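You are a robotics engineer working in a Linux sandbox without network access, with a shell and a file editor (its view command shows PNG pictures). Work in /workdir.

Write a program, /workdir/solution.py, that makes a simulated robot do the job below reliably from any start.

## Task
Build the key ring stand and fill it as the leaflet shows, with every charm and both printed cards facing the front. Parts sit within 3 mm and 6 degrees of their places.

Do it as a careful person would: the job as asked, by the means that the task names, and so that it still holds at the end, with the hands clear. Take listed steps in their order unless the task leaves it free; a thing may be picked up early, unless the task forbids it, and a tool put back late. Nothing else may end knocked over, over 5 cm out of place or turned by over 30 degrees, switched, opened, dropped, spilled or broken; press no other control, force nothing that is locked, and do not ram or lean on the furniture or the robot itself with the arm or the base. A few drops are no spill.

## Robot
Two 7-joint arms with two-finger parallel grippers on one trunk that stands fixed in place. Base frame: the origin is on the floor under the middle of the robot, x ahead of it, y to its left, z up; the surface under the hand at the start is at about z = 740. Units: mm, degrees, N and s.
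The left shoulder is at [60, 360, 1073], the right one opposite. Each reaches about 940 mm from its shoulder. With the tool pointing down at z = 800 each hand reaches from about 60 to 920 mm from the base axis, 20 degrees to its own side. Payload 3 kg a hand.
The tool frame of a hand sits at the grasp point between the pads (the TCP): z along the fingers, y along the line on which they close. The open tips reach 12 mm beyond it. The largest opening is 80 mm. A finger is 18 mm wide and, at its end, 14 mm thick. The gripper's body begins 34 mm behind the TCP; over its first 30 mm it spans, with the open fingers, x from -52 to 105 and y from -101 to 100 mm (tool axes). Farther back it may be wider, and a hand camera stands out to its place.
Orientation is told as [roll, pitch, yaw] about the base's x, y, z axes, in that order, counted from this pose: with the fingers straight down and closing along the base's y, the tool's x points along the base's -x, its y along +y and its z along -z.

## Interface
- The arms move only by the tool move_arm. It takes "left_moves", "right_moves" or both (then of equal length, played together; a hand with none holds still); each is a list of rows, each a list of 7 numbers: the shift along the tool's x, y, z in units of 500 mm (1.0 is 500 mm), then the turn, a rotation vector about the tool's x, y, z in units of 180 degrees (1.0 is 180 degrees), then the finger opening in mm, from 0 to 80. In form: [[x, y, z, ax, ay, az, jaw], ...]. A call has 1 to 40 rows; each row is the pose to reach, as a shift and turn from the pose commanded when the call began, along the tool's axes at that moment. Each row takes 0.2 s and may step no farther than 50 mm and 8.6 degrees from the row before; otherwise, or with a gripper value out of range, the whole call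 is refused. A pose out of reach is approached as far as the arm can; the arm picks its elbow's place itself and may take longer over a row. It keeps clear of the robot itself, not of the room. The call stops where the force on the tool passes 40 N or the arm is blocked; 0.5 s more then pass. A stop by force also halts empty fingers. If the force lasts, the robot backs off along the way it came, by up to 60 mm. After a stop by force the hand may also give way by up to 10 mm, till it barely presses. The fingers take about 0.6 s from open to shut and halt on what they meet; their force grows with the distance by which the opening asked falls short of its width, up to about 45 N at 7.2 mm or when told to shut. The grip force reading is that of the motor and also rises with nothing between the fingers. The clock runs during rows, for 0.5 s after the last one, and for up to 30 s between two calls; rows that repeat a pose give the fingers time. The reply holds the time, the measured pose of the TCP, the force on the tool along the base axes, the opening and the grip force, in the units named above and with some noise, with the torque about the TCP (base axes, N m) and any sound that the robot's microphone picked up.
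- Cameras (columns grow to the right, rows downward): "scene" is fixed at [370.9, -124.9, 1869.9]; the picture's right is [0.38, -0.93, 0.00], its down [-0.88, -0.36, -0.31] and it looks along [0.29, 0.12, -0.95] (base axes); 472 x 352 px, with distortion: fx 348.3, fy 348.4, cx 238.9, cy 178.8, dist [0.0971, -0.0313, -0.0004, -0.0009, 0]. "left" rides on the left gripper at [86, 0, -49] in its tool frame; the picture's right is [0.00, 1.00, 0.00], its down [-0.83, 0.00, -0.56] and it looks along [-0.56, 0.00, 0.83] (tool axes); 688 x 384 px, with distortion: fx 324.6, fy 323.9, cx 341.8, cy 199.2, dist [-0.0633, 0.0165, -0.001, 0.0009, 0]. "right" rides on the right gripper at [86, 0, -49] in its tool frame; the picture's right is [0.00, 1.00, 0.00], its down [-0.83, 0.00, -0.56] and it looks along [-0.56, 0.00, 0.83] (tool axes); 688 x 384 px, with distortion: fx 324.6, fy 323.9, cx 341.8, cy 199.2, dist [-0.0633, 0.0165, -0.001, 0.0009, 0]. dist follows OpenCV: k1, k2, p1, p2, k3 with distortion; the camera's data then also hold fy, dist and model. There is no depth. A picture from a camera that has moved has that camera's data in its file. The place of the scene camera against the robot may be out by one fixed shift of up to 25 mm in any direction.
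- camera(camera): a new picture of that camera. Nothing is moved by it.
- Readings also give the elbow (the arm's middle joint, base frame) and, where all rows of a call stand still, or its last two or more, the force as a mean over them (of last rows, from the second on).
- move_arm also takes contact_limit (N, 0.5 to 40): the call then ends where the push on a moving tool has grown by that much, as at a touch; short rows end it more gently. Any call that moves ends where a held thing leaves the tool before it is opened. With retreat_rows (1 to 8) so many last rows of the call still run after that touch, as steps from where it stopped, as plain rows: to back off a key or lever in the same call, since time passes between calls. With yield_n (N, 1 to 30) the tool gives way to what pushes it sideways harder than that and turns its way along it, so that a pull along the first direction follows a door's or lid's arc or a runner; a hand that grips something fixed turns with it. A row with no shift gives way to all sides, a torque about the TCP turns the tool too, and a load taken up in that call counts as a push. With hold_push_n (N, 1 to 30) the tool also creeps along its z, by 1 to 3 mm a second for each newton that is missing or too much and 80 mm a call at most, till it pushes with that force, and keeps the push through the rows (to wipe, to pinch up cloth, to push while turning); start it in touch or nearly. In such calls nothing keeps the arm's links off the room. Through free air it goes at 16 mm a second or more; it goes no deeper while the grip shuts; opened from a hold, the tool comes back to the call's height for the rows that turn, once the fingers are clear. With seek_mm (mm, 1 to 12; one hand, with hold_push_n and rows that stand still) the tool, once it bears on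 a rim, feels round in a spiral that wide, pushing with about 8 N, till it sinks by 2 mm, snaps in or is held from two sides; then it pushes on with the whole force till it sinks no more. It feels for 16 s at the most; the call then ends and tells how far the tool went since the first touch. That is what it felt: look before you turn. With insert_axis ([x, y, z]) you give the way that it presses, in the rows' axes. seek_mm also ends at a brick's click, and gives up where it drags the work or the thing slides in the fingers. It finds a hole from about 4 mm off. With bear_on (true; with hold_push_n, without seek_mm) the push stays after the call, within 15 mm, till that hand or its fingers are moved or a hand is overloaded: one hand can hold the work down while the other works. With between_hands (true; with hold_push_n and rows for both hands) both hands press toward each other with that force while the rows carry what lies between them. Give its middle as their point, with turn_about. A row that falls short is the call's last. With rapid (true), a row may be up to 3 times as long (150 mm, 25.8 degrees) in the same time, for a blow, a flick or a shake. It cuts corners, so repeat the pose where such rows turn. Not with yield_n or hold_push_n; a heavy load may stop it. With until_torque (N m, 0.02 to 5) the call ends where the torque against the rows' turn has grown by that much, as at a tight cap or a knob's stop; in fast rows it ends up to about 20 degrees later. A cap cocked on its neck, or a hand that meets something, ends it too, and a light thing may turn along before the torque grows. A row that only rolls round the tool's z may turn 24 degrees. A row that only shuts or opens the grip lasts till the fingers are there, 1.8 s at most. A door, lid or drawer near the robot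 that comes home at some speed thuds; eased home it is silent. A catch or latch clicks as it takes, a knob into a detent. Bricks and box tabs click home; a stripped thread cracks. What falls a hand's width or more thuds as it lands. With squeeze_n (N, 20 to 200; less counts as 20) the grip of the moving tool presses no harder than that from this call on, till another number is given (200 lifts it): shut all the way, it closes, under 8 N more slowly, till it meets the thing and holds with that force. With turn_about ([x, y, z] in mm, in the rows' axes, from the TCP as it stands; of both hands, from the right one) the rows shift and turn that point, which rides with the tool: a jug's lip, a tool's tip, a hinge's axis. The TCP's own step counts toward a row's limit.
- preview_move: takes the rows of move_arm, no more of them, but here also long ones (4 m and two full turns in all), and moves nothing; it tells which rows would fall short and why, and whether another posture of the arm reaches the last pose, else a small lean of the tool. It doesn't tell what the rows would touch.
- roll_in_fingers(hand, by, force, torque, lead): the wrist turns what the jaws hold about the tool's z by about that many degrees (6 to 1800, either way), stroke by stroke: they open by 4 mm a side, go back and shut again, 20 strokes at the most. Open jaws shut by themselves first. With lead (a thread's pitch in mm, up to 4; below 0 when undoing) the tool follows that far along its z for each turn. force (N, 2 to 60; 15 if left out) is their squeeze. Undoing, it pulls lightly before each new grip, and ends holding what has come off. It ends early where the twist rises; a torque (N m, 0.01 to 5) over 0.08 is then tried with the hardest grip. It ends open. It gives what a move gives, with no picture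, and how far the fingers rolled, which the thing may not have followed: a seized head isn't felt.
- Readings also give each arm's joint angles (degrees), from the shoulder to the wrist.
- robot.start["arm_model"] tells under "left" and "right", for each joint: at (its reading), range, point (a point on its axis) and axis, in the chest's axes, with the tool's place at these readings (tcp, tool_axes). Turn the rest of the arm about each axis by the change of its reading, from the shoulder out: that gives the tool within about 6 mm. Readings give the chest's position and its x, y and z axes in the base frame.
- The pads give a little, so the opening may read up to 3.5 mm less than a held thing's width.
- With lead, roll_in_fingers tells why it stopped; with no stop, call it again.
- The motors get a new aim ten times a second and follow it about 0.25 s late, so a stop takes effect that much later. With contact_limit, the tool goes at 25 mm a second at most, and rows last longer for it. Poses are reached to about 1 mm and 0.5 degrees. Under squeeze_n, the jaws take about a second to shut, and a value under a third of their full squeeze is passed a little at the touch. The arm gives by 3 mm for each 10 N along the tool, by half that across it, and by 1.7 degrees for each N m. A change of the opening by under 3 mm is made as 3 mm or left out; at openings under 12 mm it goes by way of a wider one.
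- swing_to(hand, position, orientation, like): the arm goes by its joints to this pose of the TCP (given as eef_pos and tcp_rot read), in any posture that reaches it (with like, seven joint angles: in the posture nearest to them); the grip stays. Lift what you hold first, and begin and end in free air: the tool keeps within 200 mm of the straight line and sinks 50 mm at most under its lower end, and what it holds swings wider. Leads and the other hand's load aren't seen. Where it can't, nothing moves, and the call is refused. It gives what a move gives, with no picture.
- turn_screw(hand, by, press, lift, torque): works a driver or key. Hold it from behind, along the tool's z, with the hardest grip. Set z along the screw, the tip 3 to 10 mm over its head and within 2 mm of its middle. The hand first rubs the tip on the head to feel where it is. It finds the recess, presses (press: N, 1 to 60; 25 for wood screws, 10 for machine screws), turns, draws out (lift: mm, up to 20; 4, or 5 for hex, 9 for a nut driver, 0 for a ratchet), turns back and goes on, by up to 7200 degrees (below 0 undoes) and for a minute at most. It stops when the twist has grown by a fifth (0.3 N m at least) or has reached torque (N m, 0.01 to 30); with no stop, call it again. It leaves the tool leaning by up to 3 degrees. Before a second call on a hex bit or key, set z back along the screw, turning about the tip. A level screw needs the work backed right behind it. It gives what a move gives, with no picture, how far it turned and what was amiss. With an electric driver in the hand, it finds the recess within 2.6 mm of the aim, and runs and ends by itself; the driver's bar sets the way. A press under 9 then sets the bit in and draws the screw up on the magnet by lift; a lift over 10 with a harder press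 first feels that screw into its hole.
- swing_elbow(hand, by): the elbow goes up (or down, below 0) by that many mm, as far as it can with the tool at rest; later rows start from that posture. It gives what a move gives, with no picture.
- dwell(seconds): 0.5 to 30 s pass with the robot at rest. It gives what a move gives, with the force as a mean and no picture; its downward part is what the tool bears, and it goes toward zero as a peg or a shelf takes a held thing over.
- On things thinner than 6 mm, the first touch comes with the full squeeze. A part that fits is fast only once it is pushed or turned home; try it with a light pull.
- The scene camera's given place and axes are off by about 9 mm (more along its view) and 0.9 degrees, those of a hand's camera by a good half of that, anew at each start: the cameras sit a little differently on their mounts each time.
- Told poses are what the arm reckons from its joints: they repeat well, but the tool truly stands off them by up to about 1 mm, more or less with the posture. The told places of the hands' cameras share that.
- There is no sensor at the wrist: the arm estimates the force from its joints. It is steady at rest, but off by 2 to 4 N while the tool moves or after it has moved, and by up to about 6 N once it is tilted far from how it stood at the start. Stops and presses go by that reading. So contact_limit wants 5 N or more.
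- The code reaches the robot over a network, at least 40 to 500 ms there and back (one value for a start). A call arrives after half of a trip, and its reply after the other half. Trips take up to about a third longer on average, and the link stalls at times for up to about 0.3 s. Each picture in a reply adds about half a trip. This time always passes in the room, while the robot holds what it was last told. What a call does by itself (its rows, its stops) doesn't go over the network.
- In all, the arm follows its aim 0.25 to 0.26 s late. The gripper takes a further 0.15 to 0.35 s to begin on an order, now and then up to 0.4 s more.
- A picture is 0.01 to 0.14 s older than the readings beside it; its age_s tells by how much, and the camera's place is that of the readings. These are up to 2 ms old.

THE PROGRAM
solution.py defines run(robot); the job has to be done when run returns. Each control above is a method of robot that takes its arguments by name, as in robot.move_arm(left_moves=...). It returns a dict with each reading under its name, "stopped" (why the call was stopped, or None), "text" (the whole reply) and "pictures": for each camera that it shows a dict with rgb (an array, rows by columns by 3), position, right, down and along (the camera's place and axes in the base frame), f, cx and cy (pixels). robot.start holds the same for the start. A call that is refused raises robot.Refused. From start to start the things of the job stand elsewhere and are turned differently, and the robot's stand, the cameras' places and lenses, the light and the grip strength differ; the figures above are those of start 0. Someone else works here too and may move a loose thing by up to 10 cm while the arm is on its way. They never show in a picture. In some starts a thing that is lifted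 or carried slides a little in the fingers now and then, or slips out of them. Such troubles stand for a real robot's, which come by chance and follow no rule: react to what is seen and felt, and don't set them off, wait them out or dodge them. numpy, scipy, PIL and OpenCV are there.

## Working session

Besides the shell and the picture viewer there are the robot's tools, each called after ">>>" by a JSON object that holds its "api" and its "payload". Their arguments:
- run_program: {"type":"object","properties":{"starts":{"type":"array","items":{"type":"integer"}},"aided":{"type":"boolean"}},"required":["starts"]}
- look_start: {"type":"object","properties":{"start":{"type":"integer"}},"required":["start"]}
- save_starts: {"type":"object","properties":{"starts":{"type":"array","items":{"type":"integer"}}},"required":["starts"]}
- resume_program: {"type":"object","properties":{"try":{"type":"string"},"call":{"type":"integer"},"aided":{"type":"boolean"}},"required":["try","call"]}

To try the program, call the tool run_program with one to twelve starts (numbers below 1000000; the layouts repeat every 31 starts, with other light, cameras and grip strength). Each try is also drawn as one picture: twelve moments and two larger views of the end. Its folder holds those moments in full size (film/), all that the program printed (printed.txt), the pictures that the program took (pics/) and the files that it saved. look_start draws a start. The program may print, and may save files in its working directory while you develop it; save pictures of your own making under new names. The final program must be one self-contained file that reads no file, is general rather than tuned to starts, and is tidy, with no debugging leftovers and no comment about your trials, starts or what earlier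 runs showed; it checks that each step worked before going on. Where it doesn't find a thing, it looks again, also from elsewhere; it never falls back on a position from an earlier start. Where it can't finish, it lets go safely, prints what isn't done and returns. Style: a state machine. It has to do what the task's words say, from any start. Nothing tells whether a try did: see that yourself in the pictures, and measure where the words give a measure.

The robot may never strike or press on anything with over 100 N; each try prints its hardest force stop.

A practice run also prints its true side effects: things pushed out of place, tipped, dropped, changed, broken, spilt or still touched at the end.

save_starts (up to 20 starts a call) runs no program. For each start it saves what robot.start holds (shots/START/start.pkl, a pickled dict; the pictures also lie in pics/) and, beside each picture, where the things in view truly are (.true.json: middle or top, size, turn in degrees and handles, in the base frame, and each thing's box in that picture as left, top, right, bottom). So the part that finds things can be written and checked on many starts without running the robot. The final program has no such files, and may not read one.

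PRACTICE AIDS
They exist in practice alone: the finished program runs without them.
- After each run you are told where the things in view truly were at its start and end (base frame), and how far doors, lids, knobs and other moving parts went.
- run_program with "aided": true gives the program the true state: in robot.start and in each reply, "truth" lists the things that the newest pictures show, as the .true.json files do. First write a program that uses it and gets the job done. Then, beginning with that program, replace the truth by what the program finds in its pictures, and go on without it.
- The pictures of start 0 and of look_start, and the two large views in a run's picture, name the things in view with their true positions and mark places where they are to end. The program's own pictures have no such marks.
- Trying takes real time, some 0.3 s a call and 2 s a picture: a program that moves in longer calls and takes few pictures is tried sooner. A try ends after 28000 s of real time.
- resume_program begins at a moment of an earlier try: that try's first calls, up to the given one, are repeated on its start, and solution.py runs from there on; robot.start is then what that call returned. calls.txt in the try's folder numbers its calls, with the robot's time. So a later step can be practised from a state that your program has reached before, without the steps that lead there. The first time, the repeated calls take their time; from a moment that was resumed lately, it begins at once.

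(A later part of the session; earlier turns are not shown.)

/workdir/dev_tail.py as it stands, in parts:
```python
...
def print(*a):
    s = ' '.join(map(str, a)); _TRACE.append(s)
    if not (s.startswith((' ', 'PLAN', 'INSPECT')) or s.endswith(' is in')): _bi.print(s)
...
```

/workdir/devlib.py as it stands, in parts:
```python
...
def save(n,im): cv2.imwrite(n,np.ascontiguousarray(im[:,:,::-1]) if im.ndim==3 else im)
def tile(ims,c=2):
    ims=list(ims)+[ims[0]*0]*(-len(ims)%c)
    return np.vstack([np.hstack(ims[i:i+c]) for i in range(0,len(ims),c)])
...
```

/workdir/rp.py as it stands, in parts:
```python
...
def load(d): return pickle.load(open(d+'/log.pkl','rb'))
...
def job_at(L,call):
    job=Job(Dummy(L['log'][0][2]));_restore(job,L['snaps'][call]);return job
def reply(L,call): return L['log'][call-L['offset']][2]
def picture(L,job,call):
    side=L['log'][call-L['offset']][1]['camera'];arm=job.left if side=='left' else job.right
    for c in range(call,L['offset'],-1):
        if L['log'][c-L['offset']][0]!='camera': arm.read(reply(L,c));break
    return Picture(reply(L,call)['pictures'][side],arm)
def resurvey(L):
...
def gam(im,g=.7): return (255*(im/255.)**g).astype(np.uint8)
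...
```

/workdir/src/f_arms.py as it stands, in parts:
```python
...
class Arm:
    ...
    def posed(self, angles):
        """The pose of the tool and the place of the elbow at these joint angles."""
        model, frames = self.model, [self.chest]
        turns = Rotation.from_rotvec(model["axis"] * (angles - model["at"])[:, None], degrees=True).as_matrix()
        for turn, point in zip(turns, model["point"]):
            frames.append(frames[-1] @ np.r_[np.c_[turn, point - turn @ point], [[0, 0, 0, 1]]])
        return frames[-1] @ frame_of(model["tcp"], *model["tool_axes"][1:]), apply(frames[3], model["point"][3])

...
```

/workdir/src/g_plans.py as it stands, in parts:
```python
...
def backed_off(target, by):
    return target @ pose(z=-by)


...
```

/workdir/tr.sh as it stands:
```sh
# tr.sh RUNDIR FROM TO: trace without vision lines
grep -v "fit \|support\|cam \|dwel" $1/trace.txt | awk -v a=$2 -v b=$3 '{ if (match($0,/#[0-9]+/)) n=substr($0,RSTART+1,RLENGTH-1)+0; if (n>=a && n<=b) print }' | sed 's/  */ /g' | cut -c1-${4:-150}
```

```bash
cd /workdir && cat > t45.py <<'E'
from rp import *
for d in sys.argv[1:]:
    L=load(d);n=0;print(d)
    for i,(nm,k,r) in enumerate(L['log']):
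        if nm=='move_arm' and ('out of reach' in r['text'] or 'blocked' in r['text']):
            n+=1
            if n in(1,2,3) or 0: print(i,len(k.get('left_moves',[])),r['left_eef_pos'],r['left_tcp_rot'],r['left_joint angles'],r['left_elbow'],[l[:230] for l in r['text'].split('\n') if 'reach' in l or 'block' in l])
E
python t45.py runs/038_start114 runs/038_start115; grep "^PLAN.*free" runs/038_start11[45]/trace.txt | cut -c1-200; sh tr.sh runs/038_start115 325 336; ls runs/038_start114/film
```

```text
runs/038_start114
412 40 [438.6, 432.6, 922.2] [-15.6, 60.5, 178.9] [39.3, -27.3, -60.5, 169.6, -164.8, 39.5, -42.0] [21.1, 484.8, 1371.9] ["left hand out of reach, approached as far as the arm can: row 31 (row 31: the arm would meet the robot's body; short by 3.0 mm and 3.0 degrees)", 'stopped in row 32 (left hand): the arm was blocked (forearm on something outside); the commanded pose is now the measured one']
413 1 [437.7, 436.1, 920.3] [-16.7, 60.1, 178.2] [39.1, -27.1, -60.6, 169.7, -164.5, 39.7, -42.7] [22.1, 483.9, 1373.0] ['stopped in row 1 (left hand): the arm was blocked (forearm on something outside); the commanded pose is now the measured one']
414 7 [436.0, 436.6, 919.0] [-17.4, 59.9, 177.4] [39.0, -27.0, -60.9, 169.8, -164.9, 39.6, -43.0] [21.0, 484.0, 1373.0] ['stopped in row 2 (left hand): the arm was blocked (forearm on something outside); the commanded pose is now the measured one']
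runs/038_start115
335 26 [441.0, 430.3, 924.6] [-57.3, -28.6, 87.5] [-56.5, -98.6, 119.5, 171.8, 163.8, 46.9, 6.0] [-48.8, 65.1, 985.0] ['left hand out of reach, approached as far as the arm can: row 18 (row 18: joint 2, 4, 5 at its end (1 is at the shoulder); short by 5.0 mm and 3.0 degrees)']
337 3 [424.9, 426.2, 933.6] [-57.3, -28.6, 87.5] [-57.1, -86.7, 110.6, 173.8, 162.5, 41.6, -6.6] [-47.1, 51.9, 1061.9] ["left hand out of reach, approached as far as the arm can: row 2 (row 2: the arm would meet the robot's body; short by 5.0 mm and 0.0 degrees)"]
338 40 [550.9, 316.6, 1005.8] [20.0, 17.0, -114.8] [26.1, 8.2, -14.6, 117.1, 163.0, -32.5, 86.8] [181.0, 324.0, 1373.8] ['left hand out of reach, approached as far as the arm can: row 27 (row 27: joint 5, 6 at its end (1 is at the shoulder); short by 5.0 mm and 4.0 degrees)']
runs/038_start114/trace.txt:PLAN @409 left sign -> free [485. 477. 741.] [0.96 0.27 0.02] [  0.  -2. -17.] [ 0.   -0.26  0.97] 2.0
runs/038_start114/trace.txt:PLAN @542 left sign -> free [485. 488. 740.] [0.96 0.27 0.04] [  0. -12. -17.] [ 0.   -0.26  0.97] 2.0
runs/038_start115/trace.txt:PLAN @332 left sign -> free [483. 482. 741.] [0.97 0.25 0.01] [  0.  -2. -17.] [ 0.   -0.26  0.97] 2.0
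 #327 514s move l n12 [515.8 449.8 939.9] e [-0.2 0.2 -0.1 0. 0.1 0.1] F [ 1.4 -1.1 -1.2] gap 14.0 0.1 
 #330 519s move l n12 [515.9 449.7 940.1] e [-0.1 0.1 0.1 -0. -0.1 -0.1] F [-1. 1.3 -0.7] gap 14.0 0.0 
 lettering [[0, 0], [0, 939], [0, 0], [0, 953]]
FOUND sign fallen [515. 480. 741.] x [-0.02 0.01 1. ] z [ 1. -0.01 0.02]
 [choose]
PLAN @332 left sign -> free [483. 482. 741.] [0.97 0.25 0.01] [ 0. -2. -17.] [ 0. -0.26 0.97] 2.0
 [pick_up]
 #333 533s move l n25 [ 639.5 239.5 1060.6] e [-0.5 -0.5 0.6 0.2 -0. -0.4] F [ 1.5 -0.1 -1.3] gap 14.0 0.1 
 #334 535s swin l n0 [ 439.3 345.3 1060.2] e [-200.7 105.3 0.2 0. -0.1 0.1] F [1. 0.6 0. ] gap 14.0 0.0 
 #335 541s move l n26 [441. 430.3 924.6] e [ 1.8 -40.7 64.5 24.8 35.7 -8. ] F [ 1.4 -0.3 -0.4] gap 14.0 0.0 left hand out of reach, approached as far 
pick_up: out of reach
 [retreat]
 #336 543s move l n1 [440.2 430.5 924.7] e [-0.8 0.2 0.1 -0. 0. 0.1] F [2. 0.6 0.5] gap 19.1 0.1 
00_0s.png
01_44s.png
02_83s.png
03_137s.png
04_192s.png
05_271s.png
06_375s.png
07_538s.png
08_706s.png
09_871s.png
10_1023s.png
11_1189s.png
```

```bash
cd /workdir && python - <<'E'
from rp import *
L=load('runs/038_start114');job=job_at(L,409);a=job.left
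q=np.array(reply(L,412)['left_joint angles']);T,el=a.posed(q);print(T[:3,3],T[:3,2],el,backed_off(T,207)[:3,3],a.wall)
print(a.model['point'],a.model['axis'],a.model['at'])
ims=[gam(r['pictures'][k['camera']]['rgb']) for nm,k,r in L['log'][:410] if nm=='camera'][-4:]
save('v/p.png',tile(ims,2))
E
```

```text
[438.96 434.57 921.13] [ 0.84  0.25 -0.47] [  21.29  484.76 1372.33] [ 264.37  382.52 1019.4 ] 579.0965883273901
[[ 60.  360.    0. ]
 [ 60.  360.    0. ]
 [ 51.1 360.4 315.9]
 [133.5 355.9 318.2]
 [495.4 336.1 166.9]
 [495.4 336.1 166.9]
 [583.2 331.3  59.9]] [[ 0.    0.   -1.  ]
 [ 0.04  1.    0.  ]
 [ 0.03 -0.   -1.  ]
 [ 0.05  1.    0.  ]
 [-0.82  0.04  0.57]
 [ 0.05  1.   -0.  ]
 [ 0.    0.    1.  ]] [  2.44  -1.61   0.7  126.39   0.06  55.27   3.07]
```

View /workdir/v/p.png

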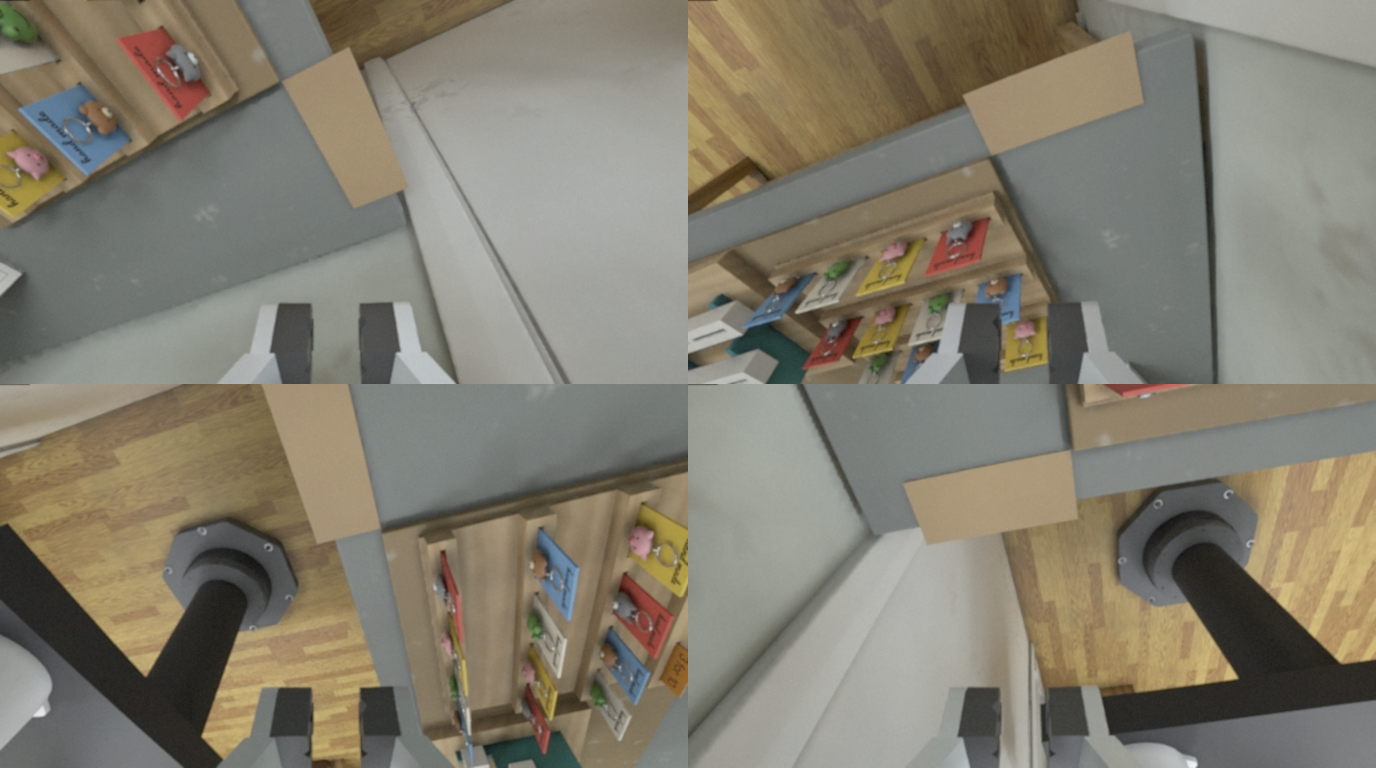

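```bash
cd /workdir && wc -l src/* && cat src/a_geometry.py src/b_kit.py
```

```text
   179 src/a_geometry.py
   101 src/b_kit.py
   180 src/c_vision.py
   146 src/d_search.py
   161 src/e_stray.py
   171 src/f_arms.py
   475 src/g_plans.py
   726 src/j_job.py
  2139 total
"""Builds the key ring stand and fills it in the order of the leaflet.

The hand cameras are calibrated on the kit, and every part is measured by fitting its edges just
before it is taken and just before it is set in. Units: mm, degrees; poses are 4 x 4 matrices.
"""
import itertools
from dataclasses import dataclass, replace
from enum import Enum
from functools import cache, cached_property

import cv2
import numpy as np
from scipy.ndimage import gaussian_filter1d
from scipy.optimize import least_squares, linear_sum_assignment
from scipy.spatial import KDTree
from scipy.spatial.transform import Rotation


# ------------------------------------------------------------------------------------ geometry

def pose(x=0.0, y=0.0, z=0.0, roll=0.0, pitch=0.0, yaw=0.0):
    matrix = np.eye(4)
    matrix[:3, :3] = Rotation.from_euler("xyz", [roll, pitch, yaw], degrees=True).as_matrix()
    matrix[:3, 3] = x, y, z
    return matrix


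def from_vector(vector):
    """The pose made of a shift and a rotation vector."""
    matrix = pose(*vector[:3])
    matrix[:3, :3] = Rotation.from_rotvec(vector[3:], degrees=True).as_matrix()
    return matrix


def to_vector(matrix):
    return np.r_[matrix[:3, 3], Rotation.from_matrix(matrix[:3, :3]).as_rotvec(degrees=True)]


inv = np.linalg.inv
ENDLESS = 1e6
DOWNWARD = np.diag([-1.0, 1.0, -1.0, 1.0])


def tool(x=0.0, y=0.0, z=0.0, roll=0.0, pitch=0.0, yaw=0.0):
    """A pose of the tool, counted from fingers straight down."""
    return pose(x, y, z, roll, pitch, yaw) @ DOWNWARD


def raised(matrix, by):
    return pose(z=by) @ matrix


def apply(matrix, points):
    return points @ matrix[:3, :3].T + matrix[:3, 3]


def heading(matrix):
    return np.degrees(np.arctan2(matrix[1, 0], matrix[0, 0]))


def tilt(matrix):
    return np.degrees(np.arccos(np.clip(matrix[2, 2], -1, 1)))


def angle_between(first, second):
    return np.linalg.norm(to_vector(inv(first) @ second)[3:])


def distance_between(first, second):
    return np.linalg.norm((first - second)[:3, 3])


def wrapped(angle):
    return (angle + 180) % 360 - 180


def unit(vectors):
    return vectors / (np.linalg.norm(vectors, axis=-1, keepdims=True) + 1e-12)


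def frame_of(origin, y, z):
    """The pose at the origin with this y, and with its z as near to the given one as that allows."""
    x = unit(np.cross(y, z))
    matrix = pose(*origin)
    matrix[:3, :3] = np.column_stack([x, unit(y), np.cross(x, unit(y))])
    return matrix


def box(x, y, z):
    """Low and high corner of a box; a single number is a half width about zero."""
    return np.array([(-span, span) if np.isscalar(span) else span for span in (x, y, z)], float).T


class Solids:
    """A set of boxes in the base frame, for tests of sight and of clearance."""

    def __init__(self, placed_boxes):
        frames = np.array([frame for frame, boxes in placed_boxes for _ in boxes]).reshape(-1, 4, 4)
        corners = np.array([b for _, boxes in placed_boxes for b in boxes]).reshape(-1, 2, 3)
        self.axes = frames[:, :3, :3]
        self.half = (corners[:, 1] - corners[:, 0]) / 2
        self.centre = np.einsum("nij,nj->ni", self.axes, corners.mean(1)) + frames[:, :3, 3]
        self.extent = np.einsum("nij,nj->ni", np.abs(self.axes), self.half)

    def bounds(self):
        return (self.centre - self.extent).min(0), (self.centre + self.extent).max(0)

    def hide(self, points, eye):
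        """Which of the points cannot be seen from the eye."""
        start = np.einsum("nji,nj->ni", self.axes, eye - self.centre)
        rays = np.einsum("nji,pj->pni", self.axes, points - eye, optimize=True) + 1e-9
        middle, spread = -start / rays, self.half / np.abs(rays)
        enter, leave = (middle - spread).max(2), (middle + spread).min(2)
        return ((enter < leave) & (enter < 1) & (enter > 0)).any(1)

    def clearances(self, other):
        """For each box a lower bound of its distance from the other set; below zero in overlap."""
        def gaps(ways, a, b):
            return (np.abs(ways @ (other.centre[b] - self.centre[a])[..., None])
                    - np.abs(ways @ self.axes[a]) @ self.half[a, :, None]
                    - np.abs(ways @ other.axes[b]) @ other.half[b, :, None]).max((1, 2))

        apart = (np.abs(other.centre - self.centre[:, None]) - other.extent - self.extent[:, None]).max(2)
        a, b = np.nonzero(apart < 25)
        mine, theirs = np.swapaxes(self.axes[a], 1, 2), np.swapaxes(other.axes[b], 1, 2)
        across = unit(np.cross(mine[:, :, None], theirs[:, None]).reshape(-1, 9, 3) + 1e-6)
        apart[a, b] = np.maximum(apart[a, b], gaps(np.hstack([mine, theirs, across]), a, b))
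        return apart.min(1, initial=np.inf)


class Shape:
    """A rigid thing made of boxes less holes, with points strung along its sharp edges.

    Holes open at its top, some by way of a wider mouth. Lumps take up room and block the view.
    Neither mouths nor lumps have edges worth measuring.
    """

    def __init__(self, boxes, holes=(), mouths=(), lumps=(), spacing=3.0):
        self.boxes, self.hollows, self.bulk = list(boxes), [*holes, *mouths], [*boxes, *lumps]
        strands = [self._strand(corners, axis, ends, spacing, is_hole)
                   for group, is_hole in ((boxes, False), (holes, True))
                   for corners in group for axis in range(3)
                   for ends in itertools.product((0, 1), repeat=2)]
        self.points, self.along, self.normals, self.widths = map(np.concatenate, zip(*strands))
        self.middle = (self.points.min(0) + self.points.max(0)) / 2
        self.strand = np.repeat(np.arange(len(strands)), [len(strand[0]) for strand in strands])
        self.lookouts = self.points + 0.1 * self.normals.sum(1)
        self.lookouts[self.widths[:, 0] == ENDLESS, 2] = max(high[2] for _, high in boxes) + 0.1

    def contains(self, points):
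        def within(group):
            return sum((((points > low) & (points < high)).all(-1) for low, high in group), False)
        return (within(self.boxes) > 0) & (within(self.hollows) == 0)

    def coincide(self, first, second, within):
        """Whether the shape's edges lie in the same places in both poses, be it turned over or not."""
        return KDTree(self.points).query(apply(inv(first) @ second, self.points))[0].max() < within

    def _strand(self, corners, axis, ends, spacing, is_hole):
        """Points of one box edge, its direction, and the normals and widths of its two faces."""
        across = [k for k in range(3) if k != axis]
        low, high = corners[:, axis]
        count = max(3, int((high - low) / spacing))
        points = np.zeros((count, 3))
        points[:, axis] = low + (np.arange(count) + 1) / (count + 1) * (high - low)
        points[:, across] = corners[ends, across]
        sides = np.array(list(itertools.product((-1, 1), repeat=2)))[:, :, None] * np.eye(3)[across]
        filled = self.contains(points[:, None] + 0.05 * sides.sum(1))
        sharp = filled.sum(1) == 1
        points, inward = points[sharp], sides[filled[sharp].argmax(1)]
        widths = np.full((len(points), 2), ENDLESS)
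        if not is_hole:
            steps = np.arange(0.25, 40, 0.5)[:, None]
            for face in (0, 1):
                line = (points + 0.05 * inward[:, face])[:, None] + steps * inward[:, None, 1 - face]
                widths[:, face] = 0.5 * np.cumprod(self.contains(line), axis=1).sum(1)
        return points, np.tile(np.eye(3)[axis], (len(points), 1)), -inward, widths


# ------------------------------------------------------------------------------------- the kit
# The frame of the stand lies in the middle of the base's top, x to the back and y to the left.
# A part has its origin where it meets the rim of its seat; a rail has it on its top.

TABLE_Z, BOARD_Z = 740.0, 749.0
DECK_Z = BOARD_Z + 20          # top of the base and of the parts holder
SEAT_DEPTH = 12.0              # of every slot and hole
STEPS = ((-48.0, 14.0), (0.0, 42.0), (48.0, 70.0))     # x and height, from the front
COLUMNS = {"yellow": 85.5, "blue": 28.5, "red": -28.5, "white": -85.5}
CARD_COLOURS = {"yellow": (0.50, 0.41, 0.09), "blue": (0.21, 0.33, 0.46),
                "red": (0.66, 0.18, 0.16), "white": (0.36, 0.34, 0.30)}
RACK_TOP = BOARD_Z + 19
RACK_ROWS = (-112.5, -37.5, 37.5, 112.5)
RACK_COLUMNS = (-96.0, -32.0, 32.0, 96.0)


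def slot(x, y, across, along, heights=(-SEAT_DEPTH, 0)):
    return box((x - across / 2, x + across / 2), (y - along / 2, y + along / 2), heights)


TABLE = Shape([box((0, 900), (-1300, 0), (-30, 0))], spacing=6.0,        # counted from its front left corner
              lumps=[box((-600, 900), (0, 100), (-TABLE_Z, 1500))])      # the wall
BOARD = Shape([box(165, 439, (TABLE_Z - BOARD_Z, 0))], spacing=2.0)     # the whole kit is laid out on it
GROUND = (TABLE, BOARD)
BASE = Shape([box(102, 125, (-20, 0))],
             [slot(0, 85, 81, 10), slot(0, -85, 81, 10), slot(82, 0, 17, 17), slot(-88, 0, 3.2, 61.5)])
BASE_FEET = np.array(list(itertools.product((-82.0, 82.0), (-105.0, 105.0), [-20.0])))
SIDE = Shape([box(40, 4.5, (-SEAT_DEPTH, 0))]
             + [box((max(x - 24, -68), min(x + 24, 68)), 4.5, (0, top)) for x, top in STEPS]
             + [box((x - 6, x + 6), 4.5, (top, top + 7)) for x, top in STEPS]
             + [box((x - 4, x + 4), 2.5, (top + 7, top + 9)) for x, top in STEPS], spacing=2.0)
POST = Shape([box(8, 8, (-10, 158)), box(8, 68, (158, 176))], [slot(0, 0, 2.8, 131, (164, 174.5))],
             [slot(0, 0, 5.4, 134, (174.5, 176))], lumps=[box(6, 6, (-SEAT_DEPTH, -10))], spacing=2.0)
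RAIL = Shape([box(13, 120, (-24, 0))], [slot(0, y, 2.8, 47, (-SEAT_DEPTH, -1.5)) for y in COLUMNS.values()],
             [slot(0, y, 5.2, 50, (-1.5, 0)) for y in COLUMNS.values()])
SIGN = Shape([box(1, 65, (-SEAT_DEPTH, 43))], spacing=2.0)
PRICE_CARD = Shape([box(1, 30, (-SEAT_DEPTH, 24))], spacing=2.0)
KEY_RING = Shape([box(1, 23, (-SEAT_DEPTH, 54))], spacing=2.0,
                 lumps=[box((-10, -1), 11, (4, 26)), box((-4, -1), 9, (26, 41))])
CARDS = {SIGN: (55, 22, 34), PRICE_CARD: (24, 6, 17), KEY_RING: (18, 43, 51)}     # half width and heights of the print
HOLDER = Shape([box(60, 115, (-20, 0))], [slot(0, 90, 81, 10), slot(0, 20, 81, 10), slot(0, -60, 17, 17)])
RACK_SLOTS = [(RACK_ROWS[3], 50, 131.5), (RACK_ROWS[3], -85, 61.5),
              *((x, y, 47.5) for x in RACK_ROWS[:3] for y in RACK_COLUMNS)]
RACK = Shape([box((x - 11, x + 11), 128, (-19, 0)) for x in RACK_ROWS] + [box(112.5, 128, (-19, -13))],
             [slot(x, y, 3.2, length, (-10, 0)) for x, y, length in RACK_SLOTS])


def tipped(lean):
    """Tips a part forward about its foot."""
    return pose(z=-SEAT_DEPTH, pitch=-lean) @ pose(z=SEAT_DEPTH)


class Part:
    """A thing that lies loose (no carrier), sits in another thing, or is held by an arm."""

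    def __init__(self, name, shape, local, carrier=None, lean=0.0):
        self.name, self.shape = name, shape
        self.origin = None     # the seat or place that it was last taken from
        self.misses = 0        # tries that failed to take it as it lies
        self.put(local, carrier, lean)

    def put(self, local, carrier, lean=0.0, fallen=False):
        """lean is how far the part tips forward in its slot until the fingers right it."""
        self.local, self.carrier, self.lean, self.fallen = local @ tipped(lean), carrier, lean, fallen

    @property
    def upright(self):
        return self.pose @ tipped(-self.lean)

    @property
    def pose(self):
        return self.local if self.carrier is None else self.carrier.pose @ self.local

    @property
    def middle(self):
        return apply(self.pose, self.shape.middle)

    @property
    def held(self):
        return self.carrier is not None and self.carrier.shape is None

    def rides_on(self, other):
        carrier = self.carrier
        return self is other or carrier is other or (isinstance(carrier, Part) and carrier.rides_on(other))

    @property
    def root(self):
        return self.carrier.root if isinstance(self.carrier, Part) else self


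def hand_boxes(gap):
    """The room that a hand takes up, in its tool frame."""
    half = gap / 2
    fingers = [box(width, sorted((side * half, side * (half + thickness))), height)
               for side in (-1, 1)
               for width, thickness, height in ((9, 14, (-7, 12)), (10.5, 20, (-19, -7)), (10.5, 24, (-34, -19)))]
    return [*fingers, box(19, 101, (-107, -34)), box((-52, -30), 17, (-80, -44)),
            box((76, 106), 14, (-80, -49)), box((19, 91), 9, (-100, -62)),
            box(44, 44, (-260, -108)), box(26, (-90, 101), (-150, -107))]
```

```bash
cd /workdir && cat src/c_vision.py
```

```text
# -------------------------------------------------------------------------------------- vision

def told_pose(data):
    """The pose of a camera as the robot tells it."""
    matrix = pose(*data["position"])
    axes = np.array([data["right"], data["down"], data["along"]], float).T
    matrix[:3, :3] = Rotation.from_matrix(axes).as_matrix()
    return matrix


class Picture:
    """A picture of a hand camera, placed by the arm's own readings and the camera's fitted mount."""

    def __init__(self, data, arm, watched=()):
        self.arm, self.hand = arm, arm.pose
        self.hands = [each.fingers() for each in (arm, *watched)]
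        self.rgb = data["rgb"].astype(np.float32)
        self.focal = np.array([data["f"], data.get("fy", data["f"])])
        self.centre = np.array([data["cx"], data["cy"]])
        self.distortion = data.get("dist", np.zeros(5))
        smooth = cv2.GaussianBlur(self.rgb, (0, 0), 0.6)
        self.slopes = [cv2.Sobel(smooth, cv2.CV_32F, *order, scale=1 / 8) for order in ((1, 0), (0, 1))]

    @property
    def camera(self):
        return self.hand @ self.arm.mount

    def project(self, points):
        """Pixel places of points, and whether they lie in the picture."""
        local = apply(inv(self.camera), points)
        depth = np.maximum(local[..., 2], 1.0)
        x, y = np.clip(local[..., 0] / depth, -3, 3), np.clip(local[..., 1] / depth, -3, 3)
        k1, k2, p1, p2, k3 = self.distortion
        r = x * x + y * y
        radial = 1 + r * (k1 + r * (k2 + r * k3))
        bent = np.stack([x * radial + 2 * p1 * x * y + p2 * (r + 2 * x * x),
                         y * radial + 2 * p2 * x * y + p1 * (r + 2 * y * y)], -1)
        pixels = bent * self.focal + self.centre
        size = np.array(self.rgb.shape[1::-1])
        return pixels, (local[..., 2] > 10) & ((pixels > 3) & (pixels < size - 4)).all(-1) & (r < 2)

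    def rays(self, pixels):
        """The directions in which these pixels look."""
        lens = np.array([[self.focal[0], 0, self.centre[0]], [0, self.focal[1], self.centre[1]], [0, 0, 1]])
        flat = cv2.undistortPoints(pixels.reshape(-1, 1, 2).astype(float), lens, np.array(self.distortion, float))
        return unit(np.insert(flat.reshape(pixels.shape), 2, 1, axis=-1)) @ self.camera[:3, :3].T

    @property
    def fingers_row(self):
        """The row of the picture at which the fingers begin."""
        return int(self.project(apply(self.hand, np.array([9.0, 0, 13])))[0][1])

    def occluders(self, parts):
        return Solids(self.hands + [(part.pose, part.shape.bulk) for part in parts if part.shape not in GROUND])


def sample(image, pixels, method=cv2.INTER_LINEAR):
    pixels = pixels.astype(np.float32)
    return cv2.remap(image, pixels[..., 0], pixels[..., 1], method, borderMode=cv2.BORDER_REPLICATE)


class Edges:
    """The edge points of one part that a picture should show, and how they move in it."""

    def __init__(self, picture, part, occluders):
        self.picture, self.part = picture, part
        shape, frame, eye = part.shape, part.pose, picture.camera[:3, 3]
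        sight = apply(inv(frame), eye) - shape.points
        scale = picture.focal[0] / np.linalg.norm(sight, axis=1)
        facing = np.einsum("nfk,nk->nf", shape.normals, unit(sight))
        wide_faces = (facing * shape.widths * scale[:, None] > 2.5).all(1)
        outline = (facing > 0).sum(1) == 1
        sideways = np.abs((unit(sight) * shape.along).sum(1)) < 0.96
        points = apply(frame, shape.points)
        keep = np.flatnonzero((outline | wide_faces) & sideways & picture.project(points)[1])
        keep = keep[~occluders.hide(apply(frame, shape.lookouts[keep]), eye)]
        self.points, self.strand = points[keep], shape.strand[keep]
        self.trust = 2 / (1 + np.bincount(self.strand, minlength=1)[self.strand] / 8)   # one edge's points err alike
        self.pixels = picture.project(self.points)[0]
        motion = np.stack([picture.project(self.points + 0.01 * axis)[0] - self.pixels for axis in np.eye(3)], -1)
        self.tangent = unit(np.einsum("nik,nk->ni", motion, shape.along[keep] @ frame[:3, :3].T))
        self.normal = self.tangent[:, ::-1] * [1, -1]
        self.gradient = np.einsum("ni,nik->nk", self.normal, motion) / 0.01

    def jacobian(self, frame):
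        """Pixels across the edge for each mm and degree of motion in the given frame."""
        turning = np.radians(np.cross(self.points - frame[:3, 3], self.gradient))
        return np.c_[self.gradient @ frame[:3, :3], turning @ frame[:3, :3]]

    def strength(self, offsets):
        """How strong a like-directed edge is at these offsets across each point, from 0 to 1."""
        if not len(self.points):
            return np.zeros((0, len(offsets)))
        pixels = self.pixels[:, None] + offsets[:, None] * self.normal[:, None]
        du, dv = (sample(slope, pixels, cv2.INTER_CUBIC) for slope in self.picture.slopes)
        across, along = (np.linalg.norm(du * way[:, None, :1] + dv * way[:, None, 1:], axis=2)
                         for way in (self.normal, self.tangent))
        contrast = np.maximum(np.sqrt(np.maximum(across ** 2 - 2 * along ** 2, 0)) - 1.0, 0)
        return contrast / (contrast + 8.0)

    def hits(self, play=0.0):
        """For each point, whether the picture has an edge on it, give or take play mm."""
        offsets, window = np.arange(-7, 7.1, 0.5), np.hypot(1, play * np.linalg.norm(self.gradient, axis=1))
        measured, weight = nearest_peaks(self.strength(offsets), offsets, 0 * window, window[:, None])
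        return (np.abs(measured) < window) & (weight > 0.15)


def nearest_peaks(strength, offsets, expected, window):
    """For each point the offset and strength of the best edge near the expected offset."""
    before, here, after = strength[:, :-2], strength[:, 1:-1], strength[:, 2:]
    merit = np.where((here > before) & (here >= after), here, 0)
    merit = merit * np.exp(-0.5 * ((offsets[1:-1] - expected[:, None]) / window) ** 2)
    rows, best = np.arange(len(strength)), merit.argmax(1)
    a, b, c = before[rows, best], here[rows, best], after[rows, best]
    between = np.clip(0.5 * (a - c) / np.minimum(a - 2 * b + c, -1e-9), -0.5, 0.5)
    found = merit[rows, best] > 0.02
    return offsets[1 + best] + between * (offsets[1] - offsets[0]), np.where(found, b, 0)


def best_step(jacobian, strength, offsets):
    """Searches the whole range of doubt (one unit per unknown) for the step that meets most edges."""
    random = np.random.default_rng(0)
    rows = random.permutation(len(jacobian))[:700]
    jacobian, strength = jacobian[rows], strength[rows]
    mean, spread = np.zeros(jacobian.shape[1]), np.eye(jacobian.shape[1])
    for blur in (4, 3, 3, 2, 2, 1, 1):
        steps = random.multivariate_normal(mean, spread, 1200)
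        columns = np.rint((steps @ jacobian.T - offsets[0]) / (offsets[1] - offsets[0])).astype(int)
        met = gaussian_filter1d(strength, blur, axis=1)[np.arange(len(rows)), columns.clip(0, len(offsets) - 1)]
        elite = steps[np.argsort(0.2 * (steps ** 2).sum(1) - met.sum(1))[:30]]
        mean, spread = elite.mean(0), 2 * np.cov(elite.T) + 1e-4 * np.eye(len(mean))
    return elite[0]


def fit(pictures, parts, doubts, camera_doubt=None, search=True):
    """Moves parts, each with all that rides on it, until their edges lie on those of the pictures.

    doubts maps each free part to the likely error of its pose along and about its own axes. With
    camera_doubt the mount of the pictures' camera is fitted along with them.
    """
    arm, free = pictures[0].arm, list(doubts)
    priors = [part.local for part in free] + [arm.mount]
    scale = np.concatenate([*doubts.values(), np.zeros(6) if camera_doubt is None else camera_doubt])
    total = np.zeros(len(scale))
    for searching in ([True] if search else []) + [False, False]:
        found, blocks = [], []
        for picture in pictures:
            occluders = picture.occluders(parts)
            for part in parts:
                if any(part.rides_on(mover) for mover in free):
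                    edges = Edges(picture, part, occluders)
                    found.append(edges)
                    blocks.append(np.hstack([edges.jacobian(mover.pose) * part.rides_on(mover) for mover in free]
                                            + [-edges.jacobian(picture.camera)]))
        jacobian = np.vstack(blocks) * scale
        if len(jacobian) < 6:
            return
        reach = np.clip(3 * np.percentile(np.linalg.norm(jacobian, axis=1), 90), 6, 45) if searching else 6
        offsets = np.arange(-reach, reach, 0.5)
        strength = np.vstack([edges.strength(offsets) for edges in found])
        trust = np.concatenate([edges.trust for edges in found])
        step = best_step(jacobian, strength * trust[:, None], offsets) if searching else np.zeros(len(scale))
        for window in (2.0, 1.5, 1.0, 1.0):
            measured, weight = nearest_peaks(strength, offsets, jacobian @ step, window)
            weight = trust * weight / (1 + (2 * (measured - jacobian @ step) / window) ** 2)
            normal = jacobian.T @ (jacobian * weight[:, None]) + np.eye(len(scale))
            step = np.linalg.solve(normal, jacobian.T @ (weight * measured) - total)
        total += step
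        *locals_, arm.mount = (prior @ from_vector(change)
                               for prior, change in zip(priors, (total * scale).reshape(-1, 6)))
        for part, local in zip(free, locals_):
            part.local = local


def support(pictures, parts, wanted, play=0.0, fewest=10):
    """The share of the wanted parts' visible edges that the pictures show."""
    hits = np.concatenate([Edges(picture, part, picture.occluders(parts)).hits(play) for picture in pictures for part in wanted])
    return float(hits.mean()) if len(hits) >= fewest else 0.0
```

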